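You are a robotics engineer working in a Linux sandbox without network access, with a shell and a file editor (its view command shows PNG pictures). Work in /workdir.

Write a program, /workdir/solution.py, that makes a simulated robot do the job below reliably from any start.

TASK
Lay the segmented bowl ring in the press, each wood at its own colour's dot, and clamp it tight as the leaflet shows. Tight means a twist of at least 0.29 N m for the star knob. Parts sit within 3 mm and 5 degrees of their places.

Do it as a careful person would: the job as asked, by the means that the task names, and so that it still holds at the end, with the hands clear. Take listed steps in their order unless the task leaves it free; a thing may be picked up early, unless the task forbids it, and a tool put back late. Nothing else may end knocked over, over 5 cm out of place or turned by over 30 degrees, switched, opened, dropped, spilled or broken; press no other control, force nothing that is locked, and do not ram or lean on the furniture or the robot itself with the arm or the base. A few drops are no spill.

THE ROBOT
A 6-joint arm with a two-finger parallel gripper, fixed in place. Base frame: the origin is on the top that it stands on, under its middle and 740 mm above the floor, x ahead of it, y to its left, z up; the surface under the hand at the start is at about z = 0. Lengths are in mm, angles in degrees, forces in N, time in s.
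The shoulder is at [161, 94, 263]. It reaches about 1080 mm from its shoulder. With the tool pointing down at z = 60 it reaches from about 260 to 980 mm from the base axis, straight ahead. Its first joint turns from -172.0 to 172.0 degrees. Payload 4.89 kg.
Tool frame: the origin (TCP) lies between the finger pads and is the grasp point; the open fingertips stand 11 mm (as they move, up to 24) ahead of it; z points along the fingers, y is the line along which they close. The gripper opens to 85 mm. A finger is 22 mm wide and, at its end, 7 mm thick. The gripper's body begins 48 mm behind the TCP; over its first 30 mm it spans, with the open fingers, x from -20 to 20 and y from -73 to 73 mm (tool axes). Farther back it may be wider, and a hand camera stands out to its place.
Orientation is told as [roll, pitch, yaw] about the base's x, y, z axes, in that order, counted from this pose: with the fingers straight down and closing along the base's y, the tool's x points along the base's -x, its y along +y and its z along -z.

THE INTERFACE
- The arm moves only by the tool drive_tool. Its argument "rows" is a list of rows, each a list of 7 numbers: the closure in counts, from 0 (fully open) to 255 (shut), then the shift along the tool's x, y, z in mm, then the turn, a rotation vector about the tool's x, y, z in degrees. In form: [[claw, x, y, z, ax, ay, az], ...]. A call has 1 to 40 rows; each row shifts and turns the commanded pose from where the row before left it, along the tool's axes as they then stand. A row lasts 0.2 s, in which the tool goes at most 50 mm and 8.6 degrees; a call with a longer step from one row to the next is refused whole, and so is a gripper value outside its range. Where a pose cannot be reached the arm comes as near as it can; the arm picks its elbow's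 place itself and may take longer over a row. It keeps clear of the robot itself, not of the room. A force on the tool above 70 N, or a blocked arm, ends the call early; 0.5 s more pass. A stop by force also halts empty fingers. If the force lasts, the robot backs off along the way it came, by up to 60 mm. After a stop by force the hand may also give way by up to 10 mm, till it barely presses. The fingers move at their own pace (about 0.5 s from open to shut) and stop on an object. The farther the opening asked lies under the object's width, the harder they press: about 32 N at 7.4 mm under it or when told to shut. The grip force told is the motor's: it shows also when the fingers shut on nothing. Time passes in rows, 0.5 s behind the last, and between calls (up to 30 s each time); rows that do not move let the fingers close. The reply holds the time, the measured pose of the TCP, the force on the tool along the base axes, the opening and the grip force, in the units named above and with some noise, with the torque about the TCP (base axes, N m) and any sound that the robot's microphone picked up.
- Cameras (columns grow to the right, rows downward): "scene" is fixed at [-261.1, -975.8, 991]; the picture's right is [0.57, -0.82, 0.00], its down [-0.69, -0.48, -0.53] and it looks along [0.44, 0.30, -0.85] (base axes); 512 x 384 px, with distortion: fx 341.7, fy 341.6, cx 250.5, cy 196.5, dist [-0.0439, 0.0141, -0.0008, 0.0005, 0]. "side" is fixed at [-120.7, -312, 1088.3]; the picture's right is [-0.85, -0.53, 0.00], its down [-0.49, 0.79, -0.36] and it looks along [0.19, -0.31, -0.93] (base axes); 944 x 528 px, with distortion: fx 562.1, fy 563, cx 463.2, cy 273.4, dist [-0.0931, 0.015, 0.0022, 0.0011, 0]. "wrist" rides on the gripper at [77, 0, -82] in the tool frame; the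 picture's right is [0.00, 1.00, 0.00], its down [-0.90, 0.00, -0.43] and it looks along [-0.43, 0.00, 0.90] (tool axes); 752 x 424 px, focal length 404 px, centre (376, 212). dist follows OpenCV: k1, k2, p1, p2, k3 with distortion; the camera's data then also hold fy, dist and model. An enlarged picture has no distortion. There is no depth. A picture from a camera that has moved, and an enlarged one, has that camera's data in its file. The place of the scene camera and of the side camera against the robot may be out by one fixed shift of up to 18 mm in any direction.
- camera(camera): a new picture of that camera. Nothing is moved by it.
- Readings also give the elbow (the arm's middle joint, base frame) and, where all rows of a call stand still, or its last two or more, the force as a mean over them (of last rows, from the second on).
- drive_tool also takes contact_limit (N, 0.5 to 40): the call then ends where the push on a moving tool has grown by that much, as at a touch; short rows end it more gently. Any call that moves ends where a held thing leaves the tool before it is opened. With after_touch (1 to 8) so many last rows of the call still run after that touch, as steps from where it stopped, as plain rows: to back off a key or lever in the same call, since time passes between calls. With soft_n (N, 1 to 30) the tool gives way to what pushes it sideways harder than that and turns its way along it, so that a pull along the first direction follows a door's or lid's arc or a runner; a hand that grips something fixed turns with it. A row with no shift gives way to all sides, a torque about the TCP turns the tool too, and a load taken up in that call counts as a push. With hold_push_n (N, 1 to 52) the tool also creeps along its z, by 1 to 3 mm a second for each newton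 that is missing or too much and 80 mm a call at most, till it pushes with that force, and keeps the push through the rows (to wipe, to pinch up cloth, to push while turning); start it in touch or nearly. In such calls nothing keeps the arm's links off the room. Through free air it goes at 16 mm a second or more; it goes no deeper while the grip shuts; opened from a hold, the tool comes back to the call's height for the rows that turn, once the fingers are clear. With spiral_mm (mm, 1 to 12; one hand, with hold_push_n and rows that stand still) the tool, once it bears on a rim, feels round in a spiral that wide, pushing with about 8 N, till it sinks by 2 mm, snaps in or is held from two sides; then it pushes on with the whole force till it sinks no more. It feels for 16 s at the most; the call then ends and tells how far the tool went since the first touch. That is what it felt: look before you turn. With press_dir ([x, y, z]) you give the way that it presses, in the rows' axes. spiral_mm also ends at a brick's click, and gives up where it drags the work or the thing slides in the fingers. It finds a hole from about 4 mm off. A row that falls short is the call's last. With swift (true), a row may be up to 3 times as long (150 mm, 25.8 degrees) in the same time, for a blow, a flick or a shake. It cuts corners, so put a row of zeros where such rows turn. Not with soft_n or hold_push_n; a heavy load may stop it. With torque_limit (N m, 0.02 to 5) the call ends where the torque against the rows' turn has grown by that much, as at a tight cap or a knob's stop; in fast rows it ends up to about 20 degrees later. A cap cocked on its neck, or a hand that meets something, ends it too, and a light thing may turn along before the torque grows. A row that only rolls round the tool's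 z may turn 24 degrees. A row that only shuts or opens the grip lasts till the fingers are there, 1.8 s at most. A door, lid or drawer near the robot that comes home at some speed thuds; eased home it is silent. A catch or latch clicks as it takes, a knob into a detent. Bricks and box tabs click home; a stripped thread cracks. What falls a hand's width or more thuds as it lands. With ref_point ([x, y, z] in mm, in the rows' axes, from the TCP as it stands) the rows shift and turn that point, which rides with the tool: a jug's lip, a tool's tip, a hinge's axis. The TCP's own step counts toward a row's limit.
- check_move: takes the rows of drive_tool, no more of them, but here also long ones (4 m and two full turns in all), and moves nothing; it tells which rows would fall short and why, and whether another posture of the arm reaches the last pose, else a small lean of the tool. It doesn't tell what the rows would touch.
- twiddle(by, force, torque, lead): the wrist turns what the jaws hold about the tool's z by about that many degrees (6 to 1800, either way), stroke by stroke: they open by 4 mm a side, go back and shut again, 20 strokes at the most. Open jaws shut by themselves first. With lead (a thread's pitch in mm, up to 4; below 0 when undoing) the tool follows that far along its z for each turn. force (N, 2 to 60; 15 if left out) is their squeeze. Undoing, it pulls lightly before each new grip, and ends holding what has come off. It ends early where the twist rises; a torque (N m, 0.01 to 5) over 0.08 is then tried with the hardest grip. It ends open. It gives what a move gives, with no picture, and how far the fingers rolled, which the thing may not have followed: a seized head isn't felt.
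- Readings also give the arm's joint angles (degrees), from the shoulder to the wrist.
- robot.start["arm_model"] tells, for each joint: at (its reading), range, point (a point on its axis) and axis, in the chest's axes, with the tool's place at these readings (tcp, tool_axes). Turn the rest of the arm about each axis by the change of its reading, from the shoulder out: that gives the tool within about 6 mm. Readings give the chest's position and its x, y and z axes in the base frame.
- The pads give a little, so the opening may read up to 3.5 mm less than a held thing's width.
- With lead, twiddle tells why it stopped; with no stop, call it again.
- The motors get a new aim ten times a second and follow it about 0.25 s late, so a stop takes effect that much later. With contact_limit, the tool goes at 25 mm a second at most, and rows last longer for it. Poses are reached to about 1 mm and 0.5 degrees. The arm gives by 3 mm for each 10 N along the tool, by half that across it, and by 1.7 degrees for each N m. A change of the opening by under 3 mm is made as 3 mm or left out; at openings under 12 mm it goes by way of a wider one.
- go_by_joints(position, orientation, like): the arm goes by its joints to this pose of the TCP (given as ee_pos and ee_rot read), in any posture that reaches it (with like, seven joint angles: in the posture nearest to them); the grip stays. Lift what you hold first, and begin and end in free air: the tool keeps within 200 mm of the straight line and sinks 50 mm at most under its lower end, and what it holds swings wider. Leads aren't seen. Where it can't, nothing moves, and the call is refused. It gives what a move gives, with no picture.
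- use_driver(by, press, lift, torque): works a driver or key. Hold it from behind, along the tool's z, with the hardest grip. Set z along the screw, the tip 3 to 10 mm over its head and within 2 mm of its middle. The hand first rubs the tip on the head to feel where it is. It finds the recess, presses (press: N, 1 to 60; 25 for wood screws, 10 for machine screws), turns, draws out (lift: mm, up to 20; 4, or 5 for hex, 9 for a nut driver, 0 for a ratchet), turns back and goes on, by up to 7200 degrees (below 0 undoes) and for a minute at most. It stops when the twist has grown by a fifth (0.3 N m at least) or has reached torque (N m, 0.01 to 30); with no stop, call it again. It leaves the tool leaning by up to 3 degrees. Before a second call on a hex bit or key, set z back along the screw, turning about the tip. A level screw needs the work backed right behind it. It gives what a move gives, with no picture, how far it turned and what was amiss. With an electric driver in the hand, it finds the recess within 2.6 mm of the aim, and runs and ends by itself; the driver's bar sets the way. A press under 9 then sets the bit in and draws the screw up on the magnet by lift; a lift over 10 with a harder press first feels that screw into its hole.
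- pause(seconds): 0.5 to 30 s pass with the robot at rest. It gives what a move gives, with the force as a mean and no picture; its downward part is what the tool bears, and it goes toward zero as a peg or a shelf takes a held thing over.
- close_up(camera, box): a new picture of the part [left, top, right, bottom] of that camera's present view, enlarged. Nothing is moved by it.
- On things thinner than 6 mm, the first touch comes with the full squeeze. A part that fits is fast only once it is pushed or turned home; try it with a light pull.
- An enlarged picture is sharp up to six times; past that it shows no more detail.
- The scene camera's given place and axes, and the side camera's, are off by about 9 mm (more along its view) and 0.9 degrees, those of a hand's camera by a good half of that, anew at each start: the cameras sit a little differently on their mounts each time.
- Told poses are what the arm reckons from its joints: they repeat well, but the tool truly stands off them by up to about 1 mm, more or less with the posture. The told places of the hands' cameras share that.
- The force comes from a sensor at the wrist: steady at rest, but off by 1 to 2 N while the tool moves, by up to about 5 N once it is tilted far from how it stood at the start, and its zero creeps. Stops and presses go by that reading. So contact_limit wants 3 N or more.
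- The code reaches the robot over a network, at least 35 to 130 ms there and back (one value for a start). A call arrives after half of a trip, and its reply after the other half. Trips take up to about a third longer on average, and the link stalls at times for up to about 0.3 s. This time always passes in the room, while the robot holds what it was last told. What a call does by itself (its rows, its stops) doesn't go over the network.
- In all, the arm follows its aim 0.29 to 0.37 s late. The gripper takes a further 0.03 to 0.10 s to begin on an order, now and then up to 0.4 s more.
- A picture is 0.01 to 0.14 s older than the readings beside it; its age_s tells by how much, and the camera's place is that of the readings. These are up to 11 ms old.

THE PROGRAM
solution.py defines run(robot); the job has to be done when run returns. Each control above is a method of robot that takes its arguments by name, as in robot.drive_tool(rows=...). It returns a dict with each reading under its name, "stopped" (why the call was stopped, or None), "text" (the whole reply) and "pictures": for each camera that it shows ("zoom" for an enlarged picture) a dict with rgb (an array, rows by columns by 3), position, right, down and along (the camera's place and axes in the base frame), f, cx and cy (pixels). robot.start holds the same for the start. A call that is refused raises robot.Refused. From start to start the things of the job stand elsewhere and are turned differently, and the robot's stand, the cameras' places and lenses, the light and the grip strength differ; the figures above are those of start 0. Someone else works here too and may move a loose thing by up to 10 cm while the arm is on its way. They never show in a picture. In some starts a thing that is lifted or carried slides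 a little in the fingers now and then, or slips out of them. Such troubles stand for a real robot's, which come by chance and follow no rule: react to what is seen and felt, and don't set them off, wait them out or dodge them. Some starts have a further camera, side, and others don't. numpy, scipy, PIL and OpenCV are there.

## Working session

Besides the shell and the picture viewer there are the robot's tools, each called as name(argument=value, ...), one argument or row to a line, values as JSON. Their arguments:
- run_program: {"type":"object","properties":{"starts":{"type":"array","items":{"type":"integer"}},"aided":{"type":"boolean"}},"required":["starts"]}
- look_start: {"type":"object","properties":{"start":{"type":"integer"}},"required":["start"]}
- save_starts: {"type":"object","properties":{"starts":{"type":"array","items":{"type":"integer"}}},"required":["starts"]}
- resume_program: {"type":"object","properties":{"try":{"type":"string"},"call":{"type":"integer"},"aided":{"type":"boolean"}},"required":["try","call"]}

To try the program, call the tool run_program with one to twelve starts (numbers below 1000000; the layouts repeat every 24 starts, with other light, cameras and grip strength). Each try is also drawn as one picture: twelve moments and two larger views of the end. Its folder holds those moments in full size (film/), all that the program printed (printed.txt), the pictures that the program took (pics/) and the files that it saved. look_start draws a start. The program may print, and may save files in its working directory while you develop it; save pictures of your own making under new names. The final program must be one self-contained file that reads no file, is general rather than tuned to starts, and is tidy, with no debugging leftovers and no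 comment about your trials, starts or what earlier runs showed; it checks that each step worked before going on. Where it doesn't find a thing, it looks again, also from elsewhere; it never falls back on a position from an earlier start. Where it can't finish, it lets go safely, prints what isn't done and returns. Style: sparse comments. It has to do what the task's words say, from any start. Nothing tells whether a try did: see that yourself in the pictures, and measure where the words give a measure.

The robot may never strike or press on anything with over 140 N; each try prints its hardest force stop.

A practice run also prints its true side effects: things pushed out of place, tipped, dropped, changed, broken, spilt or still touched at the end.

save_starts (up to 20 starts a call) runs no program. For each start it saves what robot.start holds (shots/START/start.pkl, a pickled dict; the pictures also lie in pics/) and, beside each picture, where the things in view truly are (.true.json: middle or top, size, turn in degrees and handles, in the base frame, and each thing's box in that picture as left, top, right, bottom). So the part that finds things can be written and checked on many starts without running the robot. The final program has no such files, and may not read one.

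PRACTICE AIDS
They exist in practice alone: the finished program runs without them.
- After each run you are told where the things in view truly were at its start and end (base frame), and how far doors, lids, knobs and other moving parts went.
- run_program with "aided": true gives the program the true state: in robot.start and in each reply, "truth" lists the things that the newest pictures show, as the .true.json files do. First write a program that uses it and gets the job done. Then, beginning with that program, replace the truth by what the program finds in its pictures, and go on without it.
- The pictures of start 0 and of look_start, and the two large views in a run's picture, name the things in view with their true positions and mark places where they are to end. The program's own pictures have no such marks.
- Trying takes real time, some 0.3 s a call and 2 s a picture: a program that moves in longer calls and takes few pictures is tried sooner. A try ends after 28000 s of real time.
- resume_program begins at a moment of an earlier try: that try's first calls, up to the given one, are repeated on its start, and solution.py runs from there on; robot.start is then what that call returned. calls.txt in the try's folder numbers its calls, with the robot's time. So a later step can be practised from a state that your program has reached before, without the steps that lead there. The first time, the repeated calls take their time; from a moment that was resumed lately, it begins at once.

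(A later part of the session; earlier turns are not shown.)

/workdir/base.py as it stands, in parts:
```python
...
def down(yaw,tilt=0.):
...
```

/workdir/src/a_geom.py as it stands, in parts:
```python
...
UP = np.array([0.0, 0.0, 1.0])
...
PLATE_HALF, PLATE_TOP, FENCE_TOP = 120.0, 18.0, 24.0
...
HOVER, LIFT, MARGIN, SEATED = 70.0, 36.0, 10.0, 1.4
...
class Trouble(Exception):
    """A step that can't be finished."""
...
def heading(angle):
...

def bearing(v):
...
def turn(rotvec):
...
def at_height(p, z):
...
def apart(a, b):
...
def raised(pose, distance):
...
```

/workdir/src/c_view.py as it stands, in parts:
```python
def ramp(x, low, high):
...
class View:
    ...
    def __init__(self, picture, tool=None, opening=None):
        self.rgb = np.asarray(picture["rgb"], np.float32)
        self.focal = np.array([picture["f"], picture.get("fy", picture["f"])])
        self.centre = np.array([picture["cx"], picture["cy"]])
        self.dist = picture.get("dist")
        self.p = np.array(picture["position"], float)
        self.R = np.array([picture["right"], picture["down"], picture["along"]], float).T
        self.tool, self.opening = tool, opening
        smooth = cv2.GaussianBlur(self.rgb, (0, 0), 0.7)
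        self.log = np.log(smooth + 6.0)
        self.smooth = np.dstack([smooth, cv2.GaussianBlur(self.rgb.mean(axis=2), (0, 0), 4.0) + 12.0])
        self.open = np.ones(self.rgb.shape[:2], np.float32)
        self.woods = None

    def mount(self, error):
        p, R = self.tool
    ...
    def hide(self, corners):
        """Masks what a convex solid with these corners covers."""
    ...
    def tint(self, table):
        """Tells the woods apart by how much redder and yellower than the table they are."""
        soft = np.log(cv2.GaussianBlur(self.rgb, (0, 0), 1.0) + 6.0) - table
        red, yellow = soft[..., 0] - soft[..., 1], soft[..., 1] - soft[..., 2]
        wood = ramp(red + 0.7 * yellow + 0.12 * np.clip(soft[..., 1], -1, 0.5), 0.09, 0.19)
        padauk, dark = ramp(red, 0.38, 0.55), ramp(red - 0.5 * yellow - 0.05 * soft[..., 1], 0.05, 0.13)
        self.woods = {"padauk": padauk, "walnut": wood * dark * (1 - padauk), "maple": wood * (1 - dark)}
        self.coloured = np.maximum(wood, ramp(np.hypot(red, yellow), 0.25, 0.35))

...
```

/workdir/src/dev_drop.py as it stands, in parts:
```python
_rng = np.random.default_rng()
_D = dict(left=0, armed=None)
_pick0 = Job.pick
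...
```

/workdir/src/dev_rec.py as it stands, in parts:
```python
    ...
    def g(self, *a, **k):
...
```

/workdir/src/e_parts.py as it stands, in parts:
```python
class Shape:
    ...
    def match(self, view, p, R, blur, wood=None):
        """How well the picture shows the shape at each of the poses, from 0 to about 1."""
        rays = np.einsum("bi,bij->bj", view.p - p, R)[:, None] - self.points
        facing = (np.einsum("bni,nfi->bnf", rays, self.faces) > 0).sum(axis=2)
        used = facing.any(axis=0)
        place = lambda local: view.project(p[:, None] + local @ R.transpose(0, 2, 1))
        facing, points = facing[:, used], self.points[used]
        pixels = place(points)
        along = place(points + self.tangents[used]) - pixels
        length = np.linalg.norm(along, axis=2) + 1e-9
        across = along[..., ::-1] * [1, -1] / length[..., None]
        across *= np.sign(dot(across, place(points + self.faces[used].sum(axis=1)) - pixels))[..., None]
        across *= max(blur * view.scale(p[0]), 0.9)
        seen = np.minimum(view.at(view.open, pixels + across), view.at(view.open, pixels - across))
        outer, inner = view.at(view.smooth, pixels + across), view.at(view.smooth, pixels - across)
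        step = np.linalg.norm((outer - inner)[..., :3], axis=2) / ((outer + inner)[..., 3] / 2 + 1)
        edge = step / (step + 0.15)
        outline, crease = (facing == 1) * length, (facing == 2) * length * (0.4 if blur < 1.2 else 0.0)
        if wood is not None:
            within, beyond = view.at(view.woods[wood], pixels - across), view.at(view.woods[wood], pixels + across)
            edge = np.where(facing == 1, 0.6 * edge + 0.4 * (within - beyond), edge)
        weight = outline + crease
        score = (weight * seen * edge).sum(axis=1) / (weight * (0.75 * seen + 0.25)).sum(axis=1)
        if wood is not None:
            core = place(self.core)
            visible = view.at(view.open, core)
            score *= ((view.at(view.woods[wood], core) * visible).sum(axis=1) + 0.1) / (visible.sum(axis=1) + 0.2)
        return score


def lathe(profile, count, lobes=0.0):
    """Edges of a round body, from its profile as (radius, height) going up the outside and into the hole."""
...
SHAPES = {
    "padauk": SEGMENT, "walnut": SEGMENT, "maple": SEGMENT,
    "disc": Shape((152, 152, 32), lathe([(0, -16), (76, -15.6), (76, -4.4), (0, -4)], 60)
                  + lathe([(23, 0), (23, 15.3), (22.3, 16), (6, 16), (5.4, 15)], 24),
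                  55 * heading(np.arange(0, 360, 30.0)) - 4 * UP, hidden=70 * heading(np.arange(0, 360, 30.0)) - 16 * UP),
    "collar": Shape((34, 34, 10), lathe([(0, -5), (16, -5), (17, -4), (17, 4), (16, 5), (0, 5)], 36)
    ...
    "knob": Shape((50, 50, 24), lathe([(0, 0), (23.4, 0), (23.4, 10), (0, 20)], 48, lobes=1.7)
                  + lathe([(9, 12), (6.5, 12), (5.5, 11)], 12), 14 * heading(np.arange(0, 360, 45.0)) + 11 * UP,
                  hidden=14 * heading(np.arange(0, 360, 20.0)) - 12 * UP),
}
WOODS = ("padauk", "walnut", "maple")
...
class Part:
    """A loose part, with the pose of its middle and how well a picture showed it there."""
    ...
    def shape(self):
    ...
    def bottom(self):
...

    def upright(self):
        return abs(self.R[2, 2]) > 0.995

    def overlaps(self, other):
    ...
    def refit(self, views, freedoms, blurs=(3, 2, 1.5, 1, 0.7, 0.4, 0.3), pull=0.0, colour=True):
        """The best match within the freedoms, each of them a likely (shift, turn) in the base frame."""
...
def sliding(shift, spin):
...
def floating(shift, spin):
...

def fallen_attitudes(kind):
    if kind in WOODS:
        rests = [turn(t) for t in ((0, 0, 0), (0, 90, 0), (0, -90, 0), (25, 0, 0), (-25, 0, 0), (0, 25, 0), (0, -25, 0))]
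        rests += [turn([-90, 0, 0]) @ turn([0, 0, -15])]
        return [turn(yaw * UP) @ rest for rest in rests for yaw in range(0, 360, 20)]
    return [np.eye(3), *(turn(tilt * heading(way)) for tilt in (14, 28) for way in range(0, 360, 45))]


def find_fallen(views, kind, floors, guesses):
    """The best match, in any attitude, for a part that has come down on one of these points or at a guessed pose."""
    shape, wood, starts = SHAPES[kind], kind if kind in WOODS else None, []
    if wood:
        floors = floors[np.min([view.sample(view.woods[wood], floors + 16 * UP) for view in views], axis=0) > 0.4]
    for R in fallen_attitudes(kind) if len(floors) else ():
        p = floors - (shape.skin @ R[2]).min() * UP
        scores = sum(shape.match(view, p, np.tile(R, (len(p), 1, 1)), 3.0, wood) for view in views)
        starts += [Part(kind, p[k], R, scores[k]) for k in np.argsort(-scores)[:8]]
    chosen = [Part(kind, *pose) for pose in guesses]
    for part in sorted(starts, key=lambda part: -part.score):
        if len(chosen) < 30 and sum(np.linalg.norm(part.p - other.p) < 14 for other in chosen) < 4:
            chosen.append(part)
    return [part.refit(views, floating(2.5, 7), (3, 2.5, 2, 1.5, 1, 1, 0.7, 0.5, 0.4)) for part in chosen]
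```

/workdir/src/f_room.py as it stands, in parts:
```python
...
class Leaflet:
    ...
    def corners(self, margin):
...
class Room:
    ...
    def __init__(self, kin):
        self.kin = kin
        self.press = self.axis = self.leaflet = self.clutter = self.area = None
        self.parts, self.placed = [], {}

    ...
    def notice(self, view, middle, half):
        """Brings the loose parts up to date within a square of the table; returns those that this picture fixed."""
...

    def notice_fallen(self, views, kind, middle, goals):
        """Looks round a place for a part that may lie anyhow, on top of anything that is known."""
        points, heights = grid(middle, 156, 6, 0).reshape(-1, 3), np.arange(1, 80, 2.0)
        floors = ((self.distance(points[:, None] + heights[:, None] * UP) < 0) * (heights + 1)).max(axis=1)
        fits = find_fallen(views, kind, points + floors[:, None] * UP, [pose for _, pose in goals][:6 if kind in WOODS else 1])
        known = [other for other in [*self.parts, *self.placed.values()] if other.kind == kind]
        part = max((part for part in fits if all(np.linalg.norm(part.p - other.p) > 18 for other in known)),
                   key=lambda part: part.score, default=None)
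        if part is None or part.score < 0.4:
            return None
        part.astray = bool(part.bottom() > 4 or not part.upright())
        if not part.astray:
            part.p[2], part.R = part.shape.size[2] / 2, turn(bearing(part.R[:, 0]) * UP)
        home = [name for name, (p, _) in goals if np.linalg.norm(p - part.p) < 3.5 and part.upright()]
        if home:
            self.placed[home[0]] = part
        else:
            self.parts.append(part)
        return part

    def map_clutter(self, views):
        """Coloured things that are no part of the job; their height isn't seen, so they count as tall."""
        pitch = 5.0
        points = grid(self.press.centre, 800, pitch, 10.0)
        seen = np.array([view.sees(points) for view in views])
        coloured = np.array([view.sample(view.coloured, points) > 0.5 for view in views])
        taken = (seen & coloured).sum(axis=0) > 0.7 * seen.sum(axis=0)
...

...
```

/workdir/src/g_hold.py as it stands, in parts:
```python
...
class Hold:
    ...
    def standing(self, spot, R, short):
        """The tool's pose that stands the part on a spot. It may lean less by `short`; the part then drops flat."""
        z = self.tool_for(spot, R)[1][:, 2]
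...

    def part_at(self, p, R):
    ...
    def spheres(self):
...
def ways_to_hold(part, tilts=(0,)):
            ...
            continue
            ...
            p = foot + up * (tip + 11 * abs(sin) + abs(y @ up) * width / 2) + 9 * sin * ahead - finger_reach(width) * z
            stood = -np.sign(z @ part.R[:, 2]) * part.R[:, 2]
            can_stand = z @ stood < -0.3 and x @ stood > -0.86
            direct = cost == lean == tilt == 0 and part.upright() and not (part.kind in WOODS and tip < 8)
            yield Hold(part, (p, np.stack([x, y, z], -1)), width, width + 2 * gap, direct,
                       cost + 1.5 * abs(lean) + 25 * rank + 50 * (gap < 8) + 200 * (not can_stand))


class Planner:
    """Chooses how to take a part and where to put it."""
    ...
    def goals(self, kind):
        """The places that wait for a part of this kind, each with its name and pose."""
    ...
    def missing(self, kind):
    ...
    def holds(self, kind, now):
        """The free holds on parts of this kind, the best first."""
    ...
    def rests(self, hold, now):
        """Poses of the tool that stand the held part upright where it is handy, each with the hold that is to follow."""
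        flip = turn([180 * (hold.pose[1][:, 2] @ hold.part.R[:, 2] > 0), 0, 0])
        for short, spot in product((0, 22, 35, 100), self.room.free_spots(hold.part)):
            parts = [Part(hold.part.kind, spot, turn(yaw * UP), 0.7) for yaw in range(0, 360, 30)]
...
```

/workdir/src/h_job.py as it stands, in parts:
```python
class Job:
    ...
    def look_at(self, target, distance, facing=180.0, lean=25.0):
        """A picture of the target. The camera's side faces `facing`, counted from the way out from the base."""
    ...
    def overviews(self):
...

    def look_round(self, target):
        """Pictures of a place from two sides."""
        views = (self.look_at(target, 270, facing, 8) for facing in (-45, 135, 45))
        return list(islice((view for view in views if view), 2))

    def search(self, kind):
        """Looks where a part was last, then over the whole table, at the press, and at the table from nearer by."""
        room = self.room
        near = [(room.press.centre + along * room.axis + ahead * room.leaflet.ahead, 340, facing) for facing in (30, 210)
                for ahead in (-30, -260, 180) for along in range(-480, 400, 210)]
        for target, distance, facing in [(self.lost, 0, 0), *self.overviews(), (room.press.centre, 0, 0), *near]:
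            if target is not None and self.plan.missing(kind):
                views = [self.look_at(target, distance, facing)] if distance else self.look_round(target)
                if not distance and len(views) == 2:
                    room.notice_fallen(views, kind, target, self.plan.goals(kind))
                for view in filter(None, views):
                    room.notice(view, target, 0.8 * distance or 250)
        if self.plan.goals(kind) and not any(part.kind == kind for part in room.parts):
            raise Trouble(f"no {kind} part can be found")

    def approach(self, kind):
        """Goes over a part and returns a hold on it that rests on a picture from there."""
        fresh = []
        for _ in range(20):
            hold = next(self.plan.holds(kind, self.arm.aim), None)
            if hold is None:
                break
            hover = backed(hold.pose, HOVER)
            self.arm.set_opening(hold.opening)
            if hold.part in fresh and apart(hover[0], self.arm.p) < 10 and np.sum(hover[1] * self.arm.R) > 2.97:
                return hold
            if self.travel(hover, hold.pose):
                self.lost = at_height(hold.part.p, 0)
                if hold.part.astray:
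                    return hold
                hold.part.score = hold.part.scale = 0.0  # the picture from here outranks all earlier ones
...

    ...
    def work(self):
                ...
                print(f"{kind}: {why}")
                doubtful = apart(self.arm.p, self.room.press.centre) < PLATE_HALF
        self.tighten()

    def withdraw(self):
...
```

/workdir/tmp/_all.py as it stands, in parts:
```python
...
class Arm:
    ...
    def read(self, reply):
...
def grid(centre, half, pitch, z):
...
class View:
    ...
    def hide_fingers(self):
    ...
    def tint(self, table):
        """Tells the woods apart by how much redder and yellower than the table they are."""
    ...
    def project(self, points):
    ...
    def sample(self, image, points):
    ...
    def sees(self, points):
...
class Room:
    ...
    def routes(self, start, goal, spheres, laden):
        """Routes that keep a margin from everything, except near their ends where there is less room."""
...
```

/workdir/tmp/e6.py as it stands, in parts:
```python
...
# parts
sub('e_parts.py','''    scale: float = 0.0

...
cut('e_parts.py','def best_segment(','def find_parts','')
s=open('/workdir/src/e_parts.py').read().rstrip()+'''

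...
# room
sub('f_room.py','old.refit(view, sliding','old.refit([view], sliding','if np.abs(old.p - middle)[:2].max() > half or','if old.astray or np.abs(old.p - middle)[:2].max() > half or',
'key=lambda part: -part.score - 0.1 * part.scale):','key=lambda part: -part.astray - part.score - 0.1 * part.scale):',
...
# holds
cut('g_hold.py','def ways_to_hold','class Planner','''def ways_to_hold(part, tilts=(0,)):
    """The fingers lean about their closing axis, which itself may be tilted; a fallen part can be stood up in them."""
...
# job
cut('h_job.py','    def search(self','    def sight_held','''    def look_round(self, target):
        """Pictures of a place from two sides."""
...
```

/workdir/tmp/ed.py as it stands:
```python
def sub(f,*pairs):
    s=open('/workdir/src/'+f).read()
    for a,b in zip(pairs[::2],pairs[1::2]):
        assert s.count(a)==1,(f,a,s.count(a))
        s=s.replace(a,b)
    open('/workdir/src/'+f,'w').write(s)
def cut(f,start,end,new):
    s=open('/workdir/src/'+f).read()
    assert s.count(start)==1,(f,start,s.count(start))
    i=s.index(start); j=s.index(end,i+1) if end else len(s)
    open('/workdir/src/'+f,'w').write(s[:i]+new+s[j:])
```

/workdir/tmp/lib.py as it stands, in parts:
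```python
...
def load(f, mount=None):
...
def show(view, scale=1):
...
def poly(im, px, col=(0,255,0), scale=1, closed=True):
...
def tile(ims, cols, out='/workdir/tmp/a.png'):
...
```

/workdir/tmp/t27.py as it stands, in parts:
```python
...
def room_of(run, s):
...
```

```bash
cd /workdir/tmp; python - <<'E'
from ed import *
cut('f_room.py', "    def notice_fallen(", "    def map_clutter", '''    def notice_fallen(self, views, kind, middle, goals):
        """Looks round a place for a part that may lie anyhow, on top of anything that is known."""
        points, heights = grid(middle, 156, 6, 0).reshape(-1, 3), np.arange(1, 80, 2.0)
        floors = ((self.distance(points[:, None] + heights[:, None] * UP) < 0) * (heights + 1)).max(axis=1)
        fits = find_fallen(views, kind, points + floors[:, None] * UP, [pose for _, pose in goals][:6 if kind in WOODS else 1])
        fits = [part for part in fits if part.score > 0.42 and (self.distance(part.p) > 3 or apart(part.p, self.press.centre) < 8)]
        if not fits:
            return None
        part = max(fits, key=lambda part: part.score - 0.06 * sum(np.linalg.norm(part.p - p) < 12 for p in self.fallen))
        self.fallen.append(part.p)
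        standing = Part(kind, at_height(part.p, part.shape.size[2] / 2), turn(bearing(part.R[:, 0]) * UP)).refit(views, sliding(1.5, 4))
        part = standing if standing.score > part.score - 0.03 and part.bottom() < 5 else replace(part, astray=True)
        home = [name for name, (p, _) in goals if np.linalg.norm(p - part.p) < 3.5 and part.upright()]
        if home:
            self.placed[home[0]] = part
        else:
            self.parts.append(part)
        return part

''')
sub('f_room.py', "self.parts, self.placed = [], {}", "self.parts, self.placed, self.fallen = [], {}, []")
cut('h_job.py', "    def look_round(", "    def approach(", '''    def look_round(self, target):
        """Pictures of a place from two sides."""
        views = (self.look_at(target, 270, facing, 8) for facing in (-45, 135, 45))
        return list(islice(filter(None, views), 2))

    def scan(self, kind, places):
        for target, distance, facing in places:
            view = self.plan.missing(kind) and self.look_at(target, distance, facing)
            if view:
                self.room.notice(view, target, 0.8 * distance)

    def search_fallen(self, kind, target, views=None):
        views = self.plan.missing(kind) and (views or self.look_round(target))
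        if views:
            self.room.notice_fallen(views, kind, target, self.plan.goals(kind))

    def search(self, kind):
        """Looks where a part was last, then over the whole table, at the press, and at the table from nearer by."""
        room, centre = self.room, self.room.press.centre
        last = centre if self.lost is None else self.lost
        views = self.look_round(last)
        if kind in WOODS:  # a segment on its side looks much like one that stands
            self.search_fallen(kind, last, views)
        for view in views:
            room.notice(view, last, 250)
        self.scan(kind, self.overviews())
        if kind not in WOODS:
            self.search_fallen(kind, last, views)
        self.search_fallen(kind, centre)
        self.scan(kind, [(centre + along * room.axis + ahead * room.leaflet.ahead, 340, facing) for facing in (30, 210)
                         for ahead in (-30, -260, 180) for along in range(-480, 400, 210)])
        if self.plan.goals(kind) and not any(part.kind == kind for part in room.parts):
            raise Trouble(f"no {kind} part can be found")

''')
sub('h_job.py', """                doubtful = apart(self.arm.p, self.room.press.centre) < PLATE_HALF
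""", """                doubtful = apart(self.arm.p, self.room.press.centre) < PLATE_HALF
                self.room.parts = [part for part in self.room.parts if not part.astray]
""")
E
cat > t35.py <<'E'
from t27 import *
def pairs(run):
    fs=sorted(glob.glob(f'/workdir/runs/{run}/v_*.pkl')); tags=[pickle.load(open(f,'rb'))['tag'] for f in fs]
    i=0
    while i<len(fs)-1:
        if 'look_round' in tags[i] and 'look_round' in tags[i+1]: yield fs[i],fs[i+1]; i+=1
        i+=1
def setup(run,a,b):
    room=room_of(run,0); views=[load(a),load(b)]
    for v in views: v.hide_fingers(); v.tint(v.meta['table'])
    d=views[1].meta
    room.parts=[Part(**p) for p in d['parts']]; room.placed={k:Part(**p) for k,p in d['placed'].items()}
    return room,views,d
if __name__=='__main__':
  for run in sys.argv[2:]:
    for a,b in pairs(run):
        room,views,d=setup(run,a,b); plan=Planner(room)
        for kind in sys.argv[1].split(','):
            if plan.missing(kind) or not plan.goals(kind): continue
            mid=d['lost'] if d['lost'] is not None and apart(views[0].p,d['lost'])<apart(views[0].p,room.press.centre) else room.press.centre
            t=time.time(); p=room.notice_fallen(views,kind,mid,plan.goals(kind))
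            print(run,a[-7:-4],kind,len(room.placed),p and (p.p-room.press.centre, round(p.score,2),p.astray, round(abs(p.R[2,2]),2)),round(time.time()-t),flush=True)
E
(timeout 500 python t35.py maple 023_start56 023_start57 > o1.txt &  timeout 500 python t35.py maple,walnut 023_start40 024_start67 024_start69 > o2.txt; wait); cat o1.txt o2.txt
```

```text
023_start56 019 maple 2 None 15
023_start56 021 maple 2 None 15
023_start56 024 maple 2 None 9
023_start56 026 maple 2 None 12
023_start56 033 maple 3 None 16
023_start56 039 maple 4 None 9
023_start56 044 maple 4 None 13
023_start56 046 maple 4 None 11
023_start56 083 maple 11 (array([ 61.5 , -36.98,  43.1 ]), np.float64(0.46), True, np.float64(0.13)) 17
023_start57 012 maple 0 None 16
023_start57 028 maple 4 None 8
023_start57 053 maple 7 (array([71.5 , 14.9 , 45.26]), np.float64(0.51), True, np.float64(0.23)) 13
023_start40 011 maple 0 (array([  27.08, -178.55,   30.3 ]), np.float64(0.42), True, np.float64(0.59)) 13
023_start40 011 walnut 0 None 3
023_start40 022 maple 2 None 13
023_start40 022 walnut 2 None 6
023_start40 036 maple 5 None 14
023_start40 038 maple 5 None 12
023_start40 038 walnut 5 None 7
023_start40 043 maple 5 None 12
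023_start40 058 maple 8 (array([-65.9 ,  34.59,  43.1 ]), np.float64(0.51), True, np.float64(0.15)) 17
024_start67 011 maple 0 None 13
024_start67 022 maple 3 (array([218.44, -68.4 ,  52.31]), np.float64(0.49), True, np.float64(0.0)) 13
024_start67 028 maple 3 None 18
024_start69 017 maple 2 None 9
024_start69 017 walnut 2 None 12
```

```bash
cd /workdir/tmp; python - <<'E'
from ed import *
sub('f_room.py', "def notice_fallen(self, views, kind, middle, goals):", "def notice_fallen(self, views, kind, middle, goals, least):", "part.score > 0.42 and (self.distance", "part.score > least and (self.distance")
sub('h_job.py', """    def search_fallen(self, kind, target, views=None):
        views = self.plan.missing(kind) and (views or self.look_round(target))
        if views:
            self.room.notice_fallen(views, kind, target, self.plan.goals(kind))
""", """    def search_fallen(self, kind, target, least, views=None):
        views = self.plan.missing(kind) and (views or self.look_round(target))
        if views:
            self.room.notice_fallen(views, kind, target, self.plan.goals(kind), least)
""", """            self.search_fallen(kind, last, views)
        for view""", """            self.search_fallen(kind, last, 0.53, views)
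        for view""", """        if kind not in WOODS:
            self.search_fallen(kind, last, views)
        self.search_fallen(kind, centre)
""", """        self.search_fallen(kind, last, 0.53, views)
        self.search_fallen(kind, centre, 0.53)
""", """        if self.plan.goals(kind) and not any(""", """        self.search_fallen(kind, last, 0.42, views)
        if self.plan.goals(kind) and not any(""")
E
sed -n '/    def search(self/,/def approach/p' ../src/h_job.py
cat > /workdir/src/dev_drop2.py <<'E'
_pick1 = Job.pick
def _pick(self, hold):
    _pick0(self, hold)
    _D['armed'] = None
    n = _D.setdefault(hold.part.kind, 0)
    if hold.part.kind not in WOODS and n < 2 and _rng.random() < 0.7:
        _D[hold.part.kind] += 1
        _D['armed'] = _rng.choice(['way', 'way', 'near', 'near', 'hover', 'slot'])
Job.pick = _pick
E
cd ..; sed -i 's|^  drop) \(.*\)$|  drop) \1\n  drop2) cat src/[a-z]_*.py src/dev_rec.py src/dev_drop.py src/dev_drop2.py > solution.py;;|' build.sh; cat build.sh; cd tmp; python - <<'E'
from lib import *
v=load('/workdir/runs/023_start49/v_066.pkl')
for n in range(56,70):
    d=pickle.load(open(f'/workdir/runs/023_start49/v_{n:03d}.pkl','rb')); print(n,d['tag'],d['call'])
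E
```

```text
    def search(self, kind):
        """Looks where a part was last, then over the whole table, at the press, and at the table from nearer by."""
        room, centre = self.room, self.room.press.centre
        last = centre if self.lost is None else self.lost
        views = self.look_round(last)
        if kind in WOODS:  # a segment on its side looks much like one that stands
            self.search_fallen(kind, last, 0.53, views)
        for view in views:
            room.notice(view, last, 250)
        self.scan(kind, self.overviews())
        self.search_fallen(kind, last, 0.53, views)
        self.search_fallen(kind, centre, 0.53)
        self.scan(kind, [(centre + along * room.axis + ahead * room.leaflet.ahead, 340, facing) for facing in (30, 210)
                         for ahead in (-30, -260, 180) for along in range(-480, 400, 210)])
        self.search_fallen(kind, last, 0.42, views)
        if self.plan.goals(kind) and not any(part.kind == kind for part in room.parts):
            raise Trouble(f"no {kind} part can be found")

    def approach(self, kind):
#!/bin/sh
cd /workdir
case "$1" in
  final) cat src/[a-z]_*.py > solution.py;;
  drop) cat src/[a-z]_*.py src/dev_rec.py src/dev_drop.py > solution.py;;
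  drop2) cat src/[a-z]_*.py src/dev_rec.py src/dev_drop.py src/dev_drop2.py > solution.py;;
  *) cat src/[a-z]_*.py src/dev_rec.py > solution.py;;
esac
python -m py_compile solution.py && wc -l solution.py
56 sight_held_check_hold_insert 327
57 look_at_<genexpr>_<genexpr>_look_round 336
58 look_at_<genexpr>_<genexpr>_look_round 339
59 approach_step_work 342
60 sight_held_pick__pick 346
61 sight_held_check_hold_insert 350
62 approach_step_work 357
63 sight_held_pick__pick 361
64 sight_held_check_hold_insert 365
65 approach_step_work 384
66 approach_step_work 397
67 sight_held_pick__pick 401
68 look_at_<genexpr>_<genexpr>_look_round 410
69 look_at_<genexpr>_<genexpr>_look_round 413
```

```bash
cd /workdir/tmp; python - <<'E'
from lib import *
ims=[]
for n in (68,69,70,71):
    v=load(f'/workdir/runs/023_start49/v_{n:03d}.pkl')
    t=[t for t in v.meta['truth'] if 'knob' in t['name']][0]; print(t)
    p=np.array(t['centre'],float)
    if n>=69: p=np.array([96.5,-415.5,12])
    else: p=np.array([96.5,-415.5,12])
    part=Part('knob',p,turn(18*UP)@turn([180,0,0]))
    S=4 if n<70 else 2.5
    im=(255*(show(v,S)/255)**0.5).astype(np.uint8); c=(v.project(p)*S).astype(int)
    for r,z in ((14,24),(5.5,24),(14,12)):
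        poly(im,v.project(at_height(p,z)+r*heading(np.arange(0,360,10.))),(0,255,0),S)
    im=np.pad(im,((250,250),(250,250),(0,0))); ims.append(im[c[1]:c[1]+500,c[0]:c[0]+500])
tile(ims,4)
E
```

```text
{'name': 'star knob', 'centre': [97.0, -416.0, 12.0], 'size': [50.0, 50.0, 24.0], 'yaw': -72.0, 'tilt': 180, 'foot_top_z': [0.0, 24.0]}
{'name': 'star knob', 'centre': [97.0, -416.0, 12.0], 'size': [50.0, 50.0, 24.0], 'yaw': -72.0, 'tilt': 180, 'foot_top_z': [0.0, 24.0]}
{'name': 'star knob', 'centre': [97.0, -416.0, 12.0], 'size': [50.0, 50.0, 24.0], 'yaw': -72.0, 'tilt': 180, 'foot_top_z': [0.0, 24.0]}
{'name': 'star knob', 'centre': [98.0, -417.0, 12.0], 'size': [50.0, 50.0, 24.0], 'yaw': -72.0, 'tilt': 180, 'foot_top_z': [0.0, 24.0]}
```

View /workdir/tmp/a.png

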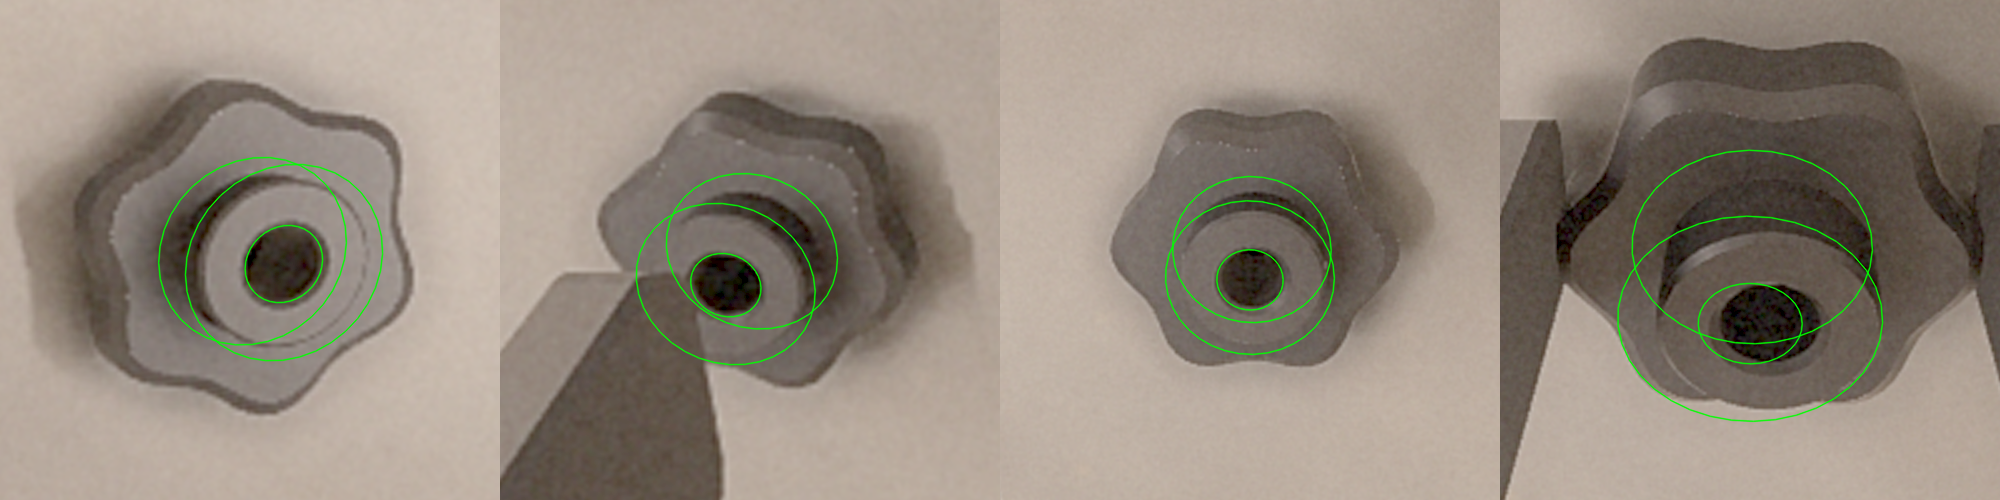

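```bash
cd /workdir/tmp; python - <<'E'
from ed import *
sub('e_parts.py', """                  + lathe([(9, 12), (6.5, 12), (5.5, 11)], 12), 14 * heading(np.arange(0, 360, 45.0)) + 11 * UP,
                  hidden=14 * heading(np.arange(0, 360, 20.0)) - 12 * UP),
""", """                  + lathe([(9, 12), (6.5, 12), (5.5, 11)], 12) + lathe([(4, -11.8), (5.3, -12), (11.6, -12), (14, -11.7)], 18),
                  14 * heading(np.arange(0, 360, 45.0)) + 11 * UP),
""", """    def upright(self):
        return abs(self.R[2, 2]) > 0.995
""", """    def top(self, up):
        \"\"\"The axis that is to point upward; a segment may lie either way up, so it is the one nearer to `up`.\"\"\"
        return self.R[:, 2] * (-1 if self.kind in WOODS and up @ self.R[:, 2] < 0 else 1)

    def upright(self):
        return self.top(UP)[2] > 0.995
""")
cut('e_parts.py', "def fallen_attitudes", "def find_fallen", '''def fallen_attitudes(kind):
    if kind in WOODS:
        rests = [turn(t) for t in ((0, 0, 0), (0, 90, 0), (0, -90, 0), (25, 0, 0), (-25, 0, 0), (0, 25, 0), (0, -25, 0))]
        rests += [turn([-90, 0, 0]) @ turn([0, 0, -15])]
    else:
        rests = [turn([tilt, 0, 0]) for tilt in ((5, 45, 90, 180) if kind == "knob" else (5, 25))]
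    return [turn(yaw * UP) @ rest for rest in rests for yaw in range(0, 360, 20 if kind in WOODS else 40)]


''')
sub('g_hold.py', """            stood = -np.sign(z @ part.R[:, 2]) * part.R[:, 2]
            can_stand = z @ stood < -0.3 and x @ stood > -0.86
""", """            stood = part.top(-z)
            awkward = 0 if z @ stood < -0.3 and x @ stood > -0.86 else 200 + 600 * max(z @ stood, 0)
""", " + 200 * (not can_stand))", " + awkward)",
"turn([180 * (hold.pose[1][:, 2] @ hold.part.R[:, 2] > 0), 0, 0])", "turn([180 * (hold.part.top(-hold.pose[1][:, 2]) @ hold.part.R[:, 2] < 0), 0, 0])",
"(0, 22, 35, 100)", "(0, 22, 35, 90, 102, 180)",
"It may lean less by `short`; the part then drops flat.", "It may lean less by `short`, and let the part tip down.")
sub('h_job.py', "if kind in WOODS:  # a segment on its side looks much like one that stands", 'if kind != "collar":  # the other parts may have tipped over and still look much as if they stood')
E
cat > t36.py <<'E'
from t35 import *
for run,n in (('023_start49',68),('023_start49',72),('023_start55',None)):
    for a,b in pairs(run):
        if n and int(a[-7:-4])!=n: continue
        room,views,d=setup(run,a,b); plan=Planner(room)
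        if not plan.missing('knob'): continue
        t=time.time(); p=room.notice_fallen(views,'knob',d['lost'],plan.goals('knob'),0.53)
        print(run,a[-7:-4],p and (p.p, round(p.score,2),p.astray, round(p.R[2,2],2)),round(time.time()-t),[(t['centre'],t['tilt']) for t in d['truth'] if 'knob' in t['name']],flush=True)
        print('  standing',Part('knob',at_height(p.p,12),turn(bearing(p.R[:,0])*UP)).refit(views,sliding(1.5,14)).score)
        part=p
        for step in range(3):
            hold=next(plan.holds('knob',d['tool']),None); room.parts.remove(part)
            r=next(plan.rests(hold,hold.pose),None); q=hold.part_at(*r[0]); tilt=np.degrees(np.arccos(min(1,q.R[2,2])))
            print('  lean',np.degrees(np.arcsin(hold.pose[1][2,0])).round(),'rest lean',np.degrees(np.arcsin(r[0][1][2,0])).round(),'tilt',tilt.round(), next(room.routes(raised(hold.pose,LIFT),raised(r[0],LIFT+10),hold.spheres(),True),None) is not None)
            if tilt<40: break
            R=turn(np.random.uniform(0,360)*UP)@turn([90,0,0]); part=Part('knob',at_height(q.p,21.7),R,0.7,astray=True); room.parts.append(part)
E
sed -i 's/plan.goals(kind))$/plan.goals(kind),0.42)/' t35.py
(timeout 550 python t36.py > o1.txt 2>&1 &  timeout 550 python t35.py knob,disc 024_start67 024_start69 > o2.txt 2>&1; wait); cat o1.txt o2.txt
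```

```text
023_start49 068 (array([  96.8 , -415.62,   12.55]), np.float64(0.73), True, np.float64(-1.0)) 34 [([97.0, -416.0, 12.0], 180)]
  standing 0.5189616023206514
  lean 48.0 rest lean -40.0 tilt 90.0 True
  lean -22.0 rest lean 46.0 tilt 22.0 True
023_start49 072 (array([  97.43, -411.05,   12.18]), np.float64(0.72), True, np.float64(-1.0)) 35 [([98.0, -411.0, 12.0], 180)]
  standing 0.4999933508247236
  lean 50.0 rest lean -40.0 tilt 90.0 True
  lean -22.0 rest lean 46.0 tilt 22.0 True
023_start55 080 (array([ 284.55, -365.7 ,   12.  ]), np.float64(0.74), False, np.float64(1.0)) 37 [([284.0, -366.0, 12.0], 0)]
  standing 0.735807565295231
  lean 0.0 rest lean 0.0 tilt 0.0 True
024_start67 011 knob 0 (array([200.59, -72.2 ,  26.19]), np.float64(0.66), True, np.float64(0.41)) 33
024_start67 011 disc 0 None 31
024_start67 022 knob 3 (array([202.55, -71.17,  24.81]), np.float64(0.61), True, np.float64(0.24)) 37
024_start67 022 disc 3 None 27
024_start67 028 knob 3 (array([-72.57,  32.34,  33.38]), np.float64(0.56), True, np.float64(0.37)) 34
024_start67 028 disc 3 None 36
024_start67 068 knob 12 (array([-47.35,  31.14,  36.89]), np.float64(0.65), True, np.float64(0.04)) 32
024_start67 068 disc 12 None 34
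024_start69 017 knob 2 (array([-141.38, -277.32,   10.22]), np.float64(0.5), True, np.float64(0.35)) 35
024_start69 017 disc 2 None 42
024_start69 053 knob 12 (array([-33.49,  46.78,  37.22]), np.float64(0.57), True, np.float64(0.25)) 38
024_start69 053 disc 12 None 36
```

```bash
cd /workdir/tmp; cat > t37.py <<'E'
from lib import *
for run in sorted(glob.glob('/workdir/runs/02[014]_*')):
    out=[]
    fs=sorted(glob.glob(run+'/v_*.pkl'))
    for kind,key in (('knob','knob'),('collar','collar')):
        vals=[]
        for f in fs[-14:]+fs[5:9]:
            d=pickle.load(open(f,'rb'))
            if d['table'] is None or not d['truth'] or 'sight' in d['tag']: continue
            ts=[t for t in d['truth'] if key in t['name'] and t['centre'][2]<15]
            if not ts: continue
            v=load(f); v.hide_fingers(); v.tint(d['table'])
            pts=np.array(ts[0]['centre'])+SHAPES[kind].core
            if not v.sees(pts).all(): continue
            s=v.sample(v.log,pts)-d['table']; s=np.median(s,0)
            vals.append((s[1],s[0]-s[1],s[1]-s[2]))
        vals=np.array(vals)
        if len(vals): out.append(f"{kind} g[{vals[:,0].min():.2f} {vals[:,0].max():.2f}] r{np.median(vals[:,1]):.2f} y{np.median(vals[:,2]):.2f}")
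    v=load(fs[8]); k=pickle.load(open(run+'/known.pkl','rb')); pr=k['press']
    v=load(fs[3]); s=np.median(v.sample(v.log,pr['centre']+140*heading(pr['yaw']+np.array([40,50,130,140,220,230,310,320.]))+18*UP),0)-pickle.load(open(fs[8],'rb'))['table']
    print(run[-11:],*out,f"plate g{s[1]:.2f} r{s[0]-s[1]:.2f} y{s[1]-s[2]:.2f}")
E
python t37.py
```

```text
020_start27 knob g[-0.53 -0.00] r-0.03 y-0.06 collar g[0.18 1.03] r-0.05 y-0.08 plate g-0.21 r-0.19 y-0.13
020_start29 knob g[-0.86 -0.36] r-0.01 y-0.05 collar g[-0.00 0.91] r-0.06 y-0.08 plate g-0.28 r-0.19 y-0.12
020_start30 knob g[-1.07 -0.97] r0.03 y-0.01 collar g[-0.28 -0.27] r0.03 y0.01 plate g-0.29 r-0.19 y-0.11
020_start31 knob g[-0.78 -0.49] r-0.01 y-0.06 collar g[0.04 0.96] r-0.07 y-0.08 plate g-0.27 r-0.17 y-0.08
020_start35 knob g[-1.21 -0.78] r0.06 y0.02 collar g[-0.03 0.30] r0.03 y0.04 plate g-0.18 r-0.21 y-0.12
020_start37 knob g[-0.97 -0.45] r-0.01 y-0.06 collar g[-0.07 0.43] r-0.04 y-0.07 plate g-0.39 r-0.19 y-0.11
020_start42 knob g[-0.75 -0.10] r-0.01 y-0.05 collar g[0.11 0.80] r0.03 y0.03 plate g-0.15 r-0.19 y-0.11
020_start47 knob g[-0.68 0.02] r-0.01 y-0.06 collar g[-0.03 0.74] r0.04 y0.03 plate g-0.14 r-0.20 y-0.08
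021_start39 knob g[-0.75 -0.41] r0.00 y-0.04 collar g[-0.27 -0.14] r0.07 y0.06 plate g-0.29 r-0.19 y-0.12
021_start40 knob g[-0.74 -0.37] r-0.01 y-0.05 collar g[-0.18 -0.00] r0.03 y0.02 plate g-0.25 r-0.19 y-0.12
021_start43 knob g[-0.92 -0.26] r-0.00 y-0.02 collar g[0.37 1.12] r-0.04 y-0.06 plate g-0.19 r-0.18 y-0.11
021_start46 knob g[-1.19 -1.10] r0.02 y-0.02 collar g[-0.17 0.62] r-0.07 y-0.08 plate g-0.37 r-0.19 y-0.11
021_start54 knob g[-1.00 -0.86] r0.04 y-0.00 collar g[-0.62 0.00] r0.05 y0.05 plate g-0.23 r-0.19 y-0.11
021_start66 knob g[-1.09 -0.28] r0.01 y-0.03 collar g[-0.47 0.82] r0.03 y-0.00 plate g-0.31 r-0.15 y-0.10
024_start58 knob g[-0.92 -0.06] r-0.00 y-0.06 collar g[-0.61 0.07] r0.06 y0.05 plate g-0.19 r-0.18 y-0.11
024_start59 knob g[-0.98 -0.92] r-0.00 y-0.04 collar g[-0.26 0.80] r0.02 y-0.00 plate g-0.24 r-0.20 y-0.12
024_start60 knob g[-0.89 -0.79] r0.02 y-0.02 collar g[0.02 0.97] r-0.01 y-0.04 plate g-0.20 r-0.18 y-0.12
024_start61 knob g[-0.99 -0.78] r0.01 y-0.03 collar g[-0.48 0.50] r0.04 y0.03 plate g-0.28 r-0.17 y-0.11
024_start62 knob g[-0.92 -0.06] r-0.01 y-0.06 collar g[-0.18 -0.06] r0.04 y0.04 plate g-0.33 r-0.15 y-0.11
024_start63 knob g[-0.88 -0.26] r0.00 y-0.05 collar g[-0.14 -0.06] r0.07 y0.06 plate g-0.27 r-0.19 y-0.12
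024_start64 knob g[-0.82 -0.34] r-0.00 y-0.04 collar g[-0.20 0.05] r0.04 y0.02 plate g-0.22 r-0.20 y-0.11
024_start65 knob g[-1.22 -0.83] r0.01 y-0.03 collar g[-0.52 1.01] r0.02 y0.02 plate g-0.38 r-0.19 y-0.13
024_start67 knob g[-0.87 -0.17] r0.00 y-0.05 collar g[0.33 0.81] r-0.08 y-0.07 plate g-0.10 r-0.20 y-0.06
024_start68 knob g[-1.00 -0.89] r0.05 y0.02 collar g[-0.11 0.53] r0.05 y0.05 plate g-0.30 r-0.19 y-0.11
024_start69 knob g[-0.97 -0.74] r0.01 y-0.04 collar g[-0.04 0.03] r0.03 y0.00 plate g-0.43 r-0.17 y-0.11
024_start70 knob g[-1.21 -1.06] r0.04 y0.00 collar g[-0.12 0.97] r-0.05 y-0.08 plate g-0.23 r-0.17 y-0.12
```

```bash
cd /workdir/tmp; python - <<'E'
from ed import *
sub('c_view.py', """        self.woods = {"padauk": padauk, "walnut": wood * dark * (1 - padauk), "maple": wood * (1 - dark)}
""", """        grey = ramp(red, -0.15, -0.1) * (1 - wood)
        self.hues = {"padauk": padauk, "walnut": wood * dark * (1 - padauk), "maple": wood * (1 - dark),
                     "disc": wood, "collar": grey, "knob": grey}
""", "self.woods = None\n\n    def mount", "self.hues = self.coloured = None\n\n    def mount")
s=open('/workdir/src/e_parts.py').read().replace('view.woods[','view.hues['); open('/workdir/src/e_parts.py','w').write(s)
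sub('e_parts.py', """    if wood:
        floors = floors[np.min([view.sample(view.hues[wood], floors + 16 * UP) for view in views], axis=0) > 0.4]
""", """    if kind != "disc":
        floors = floors[np.min([view.sample(view.hues[kind], floors + 16 * UP) for view in views], axis=0) > 0.4]
""", """    return [part.refit(views, floating(2.5, 7), (3, 2.5, 2, 1.5, 1, 1, 0.7, 0.5, 0.4)) for part in chosen]
""", """    fits = [part.refit(views, floating(2.5, 7), (3, 2.5, 2, 1.5, 1, 1, 0.7, 0.5, 0.4)) for part in chosen]
    return [part for part in fits
            if wood or np.mean([view.sample(view.hues[kind], part.p + shape.core @ part.R.T) for view in views]) > 0.7]
""", '''"""The best match, in any attitude,''', '''"""The best matches, in any attitude,''')
sub('f_room.py', """        points, heights = grid(middle, 156, 6, 0)""", """        for view in views:
            view.hide(self.leaflet.corners(6))
        points, heights = grid(middle, 156, 6, 0)""")
E
grep -n "\.woods" ../src/[a-z]_*.py | grep -v press.woods | cut -c1-120
(timeout 550 python t35.py knob,collar 024_start67 > o1.txt 2>&1 &  timeout 550 python t35.py knob,collar 024_start69 024_start59 024_start64 > o2.txt 2>&1; wait); cat o1.txt o2.txt
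```

```text
../src/d_press.py:31:        self.woods = None
../src/d_press.py:100:        self.woods = ["padauk" if r - g > 0.55 else "maple" if g > -0.5 else "walnut" for r, g in 
024_start67 011 knob 0 (array([128.68, -82.09,  32.73]), np.float64(0.51), True, np.float64(0.15)) 27
024_start67 011 collar 0 None 25
024_start67 022 knob 3 (array([   4.81, -125.82,   21.07]), np.float64(0.47), True, np.float64(0.22)) 27
024_start67 022 collar 3 None 23
024_start67 028 knob 3 None 17
024_start67 028 collar 3 None 17
024_start67 068 knob 12 (array([126.73,  44.85,  18.38]), np.float64(0.42), True, np.float64(0.61)) 18
024_start67 068 collar 12 None 18
024_start69 017 knob 2 (array([-141.38, -277.32,   10.22]), np.float64(0.5), True, np.float64(0.35)) 32
024_start69 017 collar 2 (array([  24.75, -205.13,    9.7 ]), np.float64(0.48), True, np.float64(0.29)) 27
024_start69 053 knob 12 (array([123.93,   7.81,  19.91]), np.float64(0.43), True, np.float64(0.58)) 18
024_start69 053 collar 12 None 18
024_start59 014 knob 0 None 18
024_start59 014 collar 0 None 19
024_start59 064 knob 12 (array([127.19,  41.97,  16.63]), np.float64(0.43), True, np.float64(0.61)) 18
024_start59 064 collar 12 (array([  5.54, 128.63,   8.02]), np.float64(0.46), True, np.float64(0.59)) 19
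024_start59 070 knob 13 (array([-187.97,   52.92,    3.67]), np.float64(0.43), True, np.float64(0.01)) 26
024_start59 072 knob 13 (array([-167.86,   55.97,    7.48]), np.float64(0.43), True, np.float64(0.03)) 16
024_start64 051 knob 12 (array([-132.8 ,  153.37,   30.91]), np.float64(0.43), True, np.float64(0.05)) 9
024_start64 051 collar 12 None 10
024_start64 057 knob 13 (array([-136.59,  169.62,   32.42]), np.float64(0.49), True, np.float64(0.66)) 22
024_start64 059 knob 13 (array([-135.3 ,  177.66,   32.69]), np.float64(0.48), True, np.float64(0.25)) 19
```

```bash
cd /workdir; ./build.sh drop2
```

```text
1643 solution.py
```

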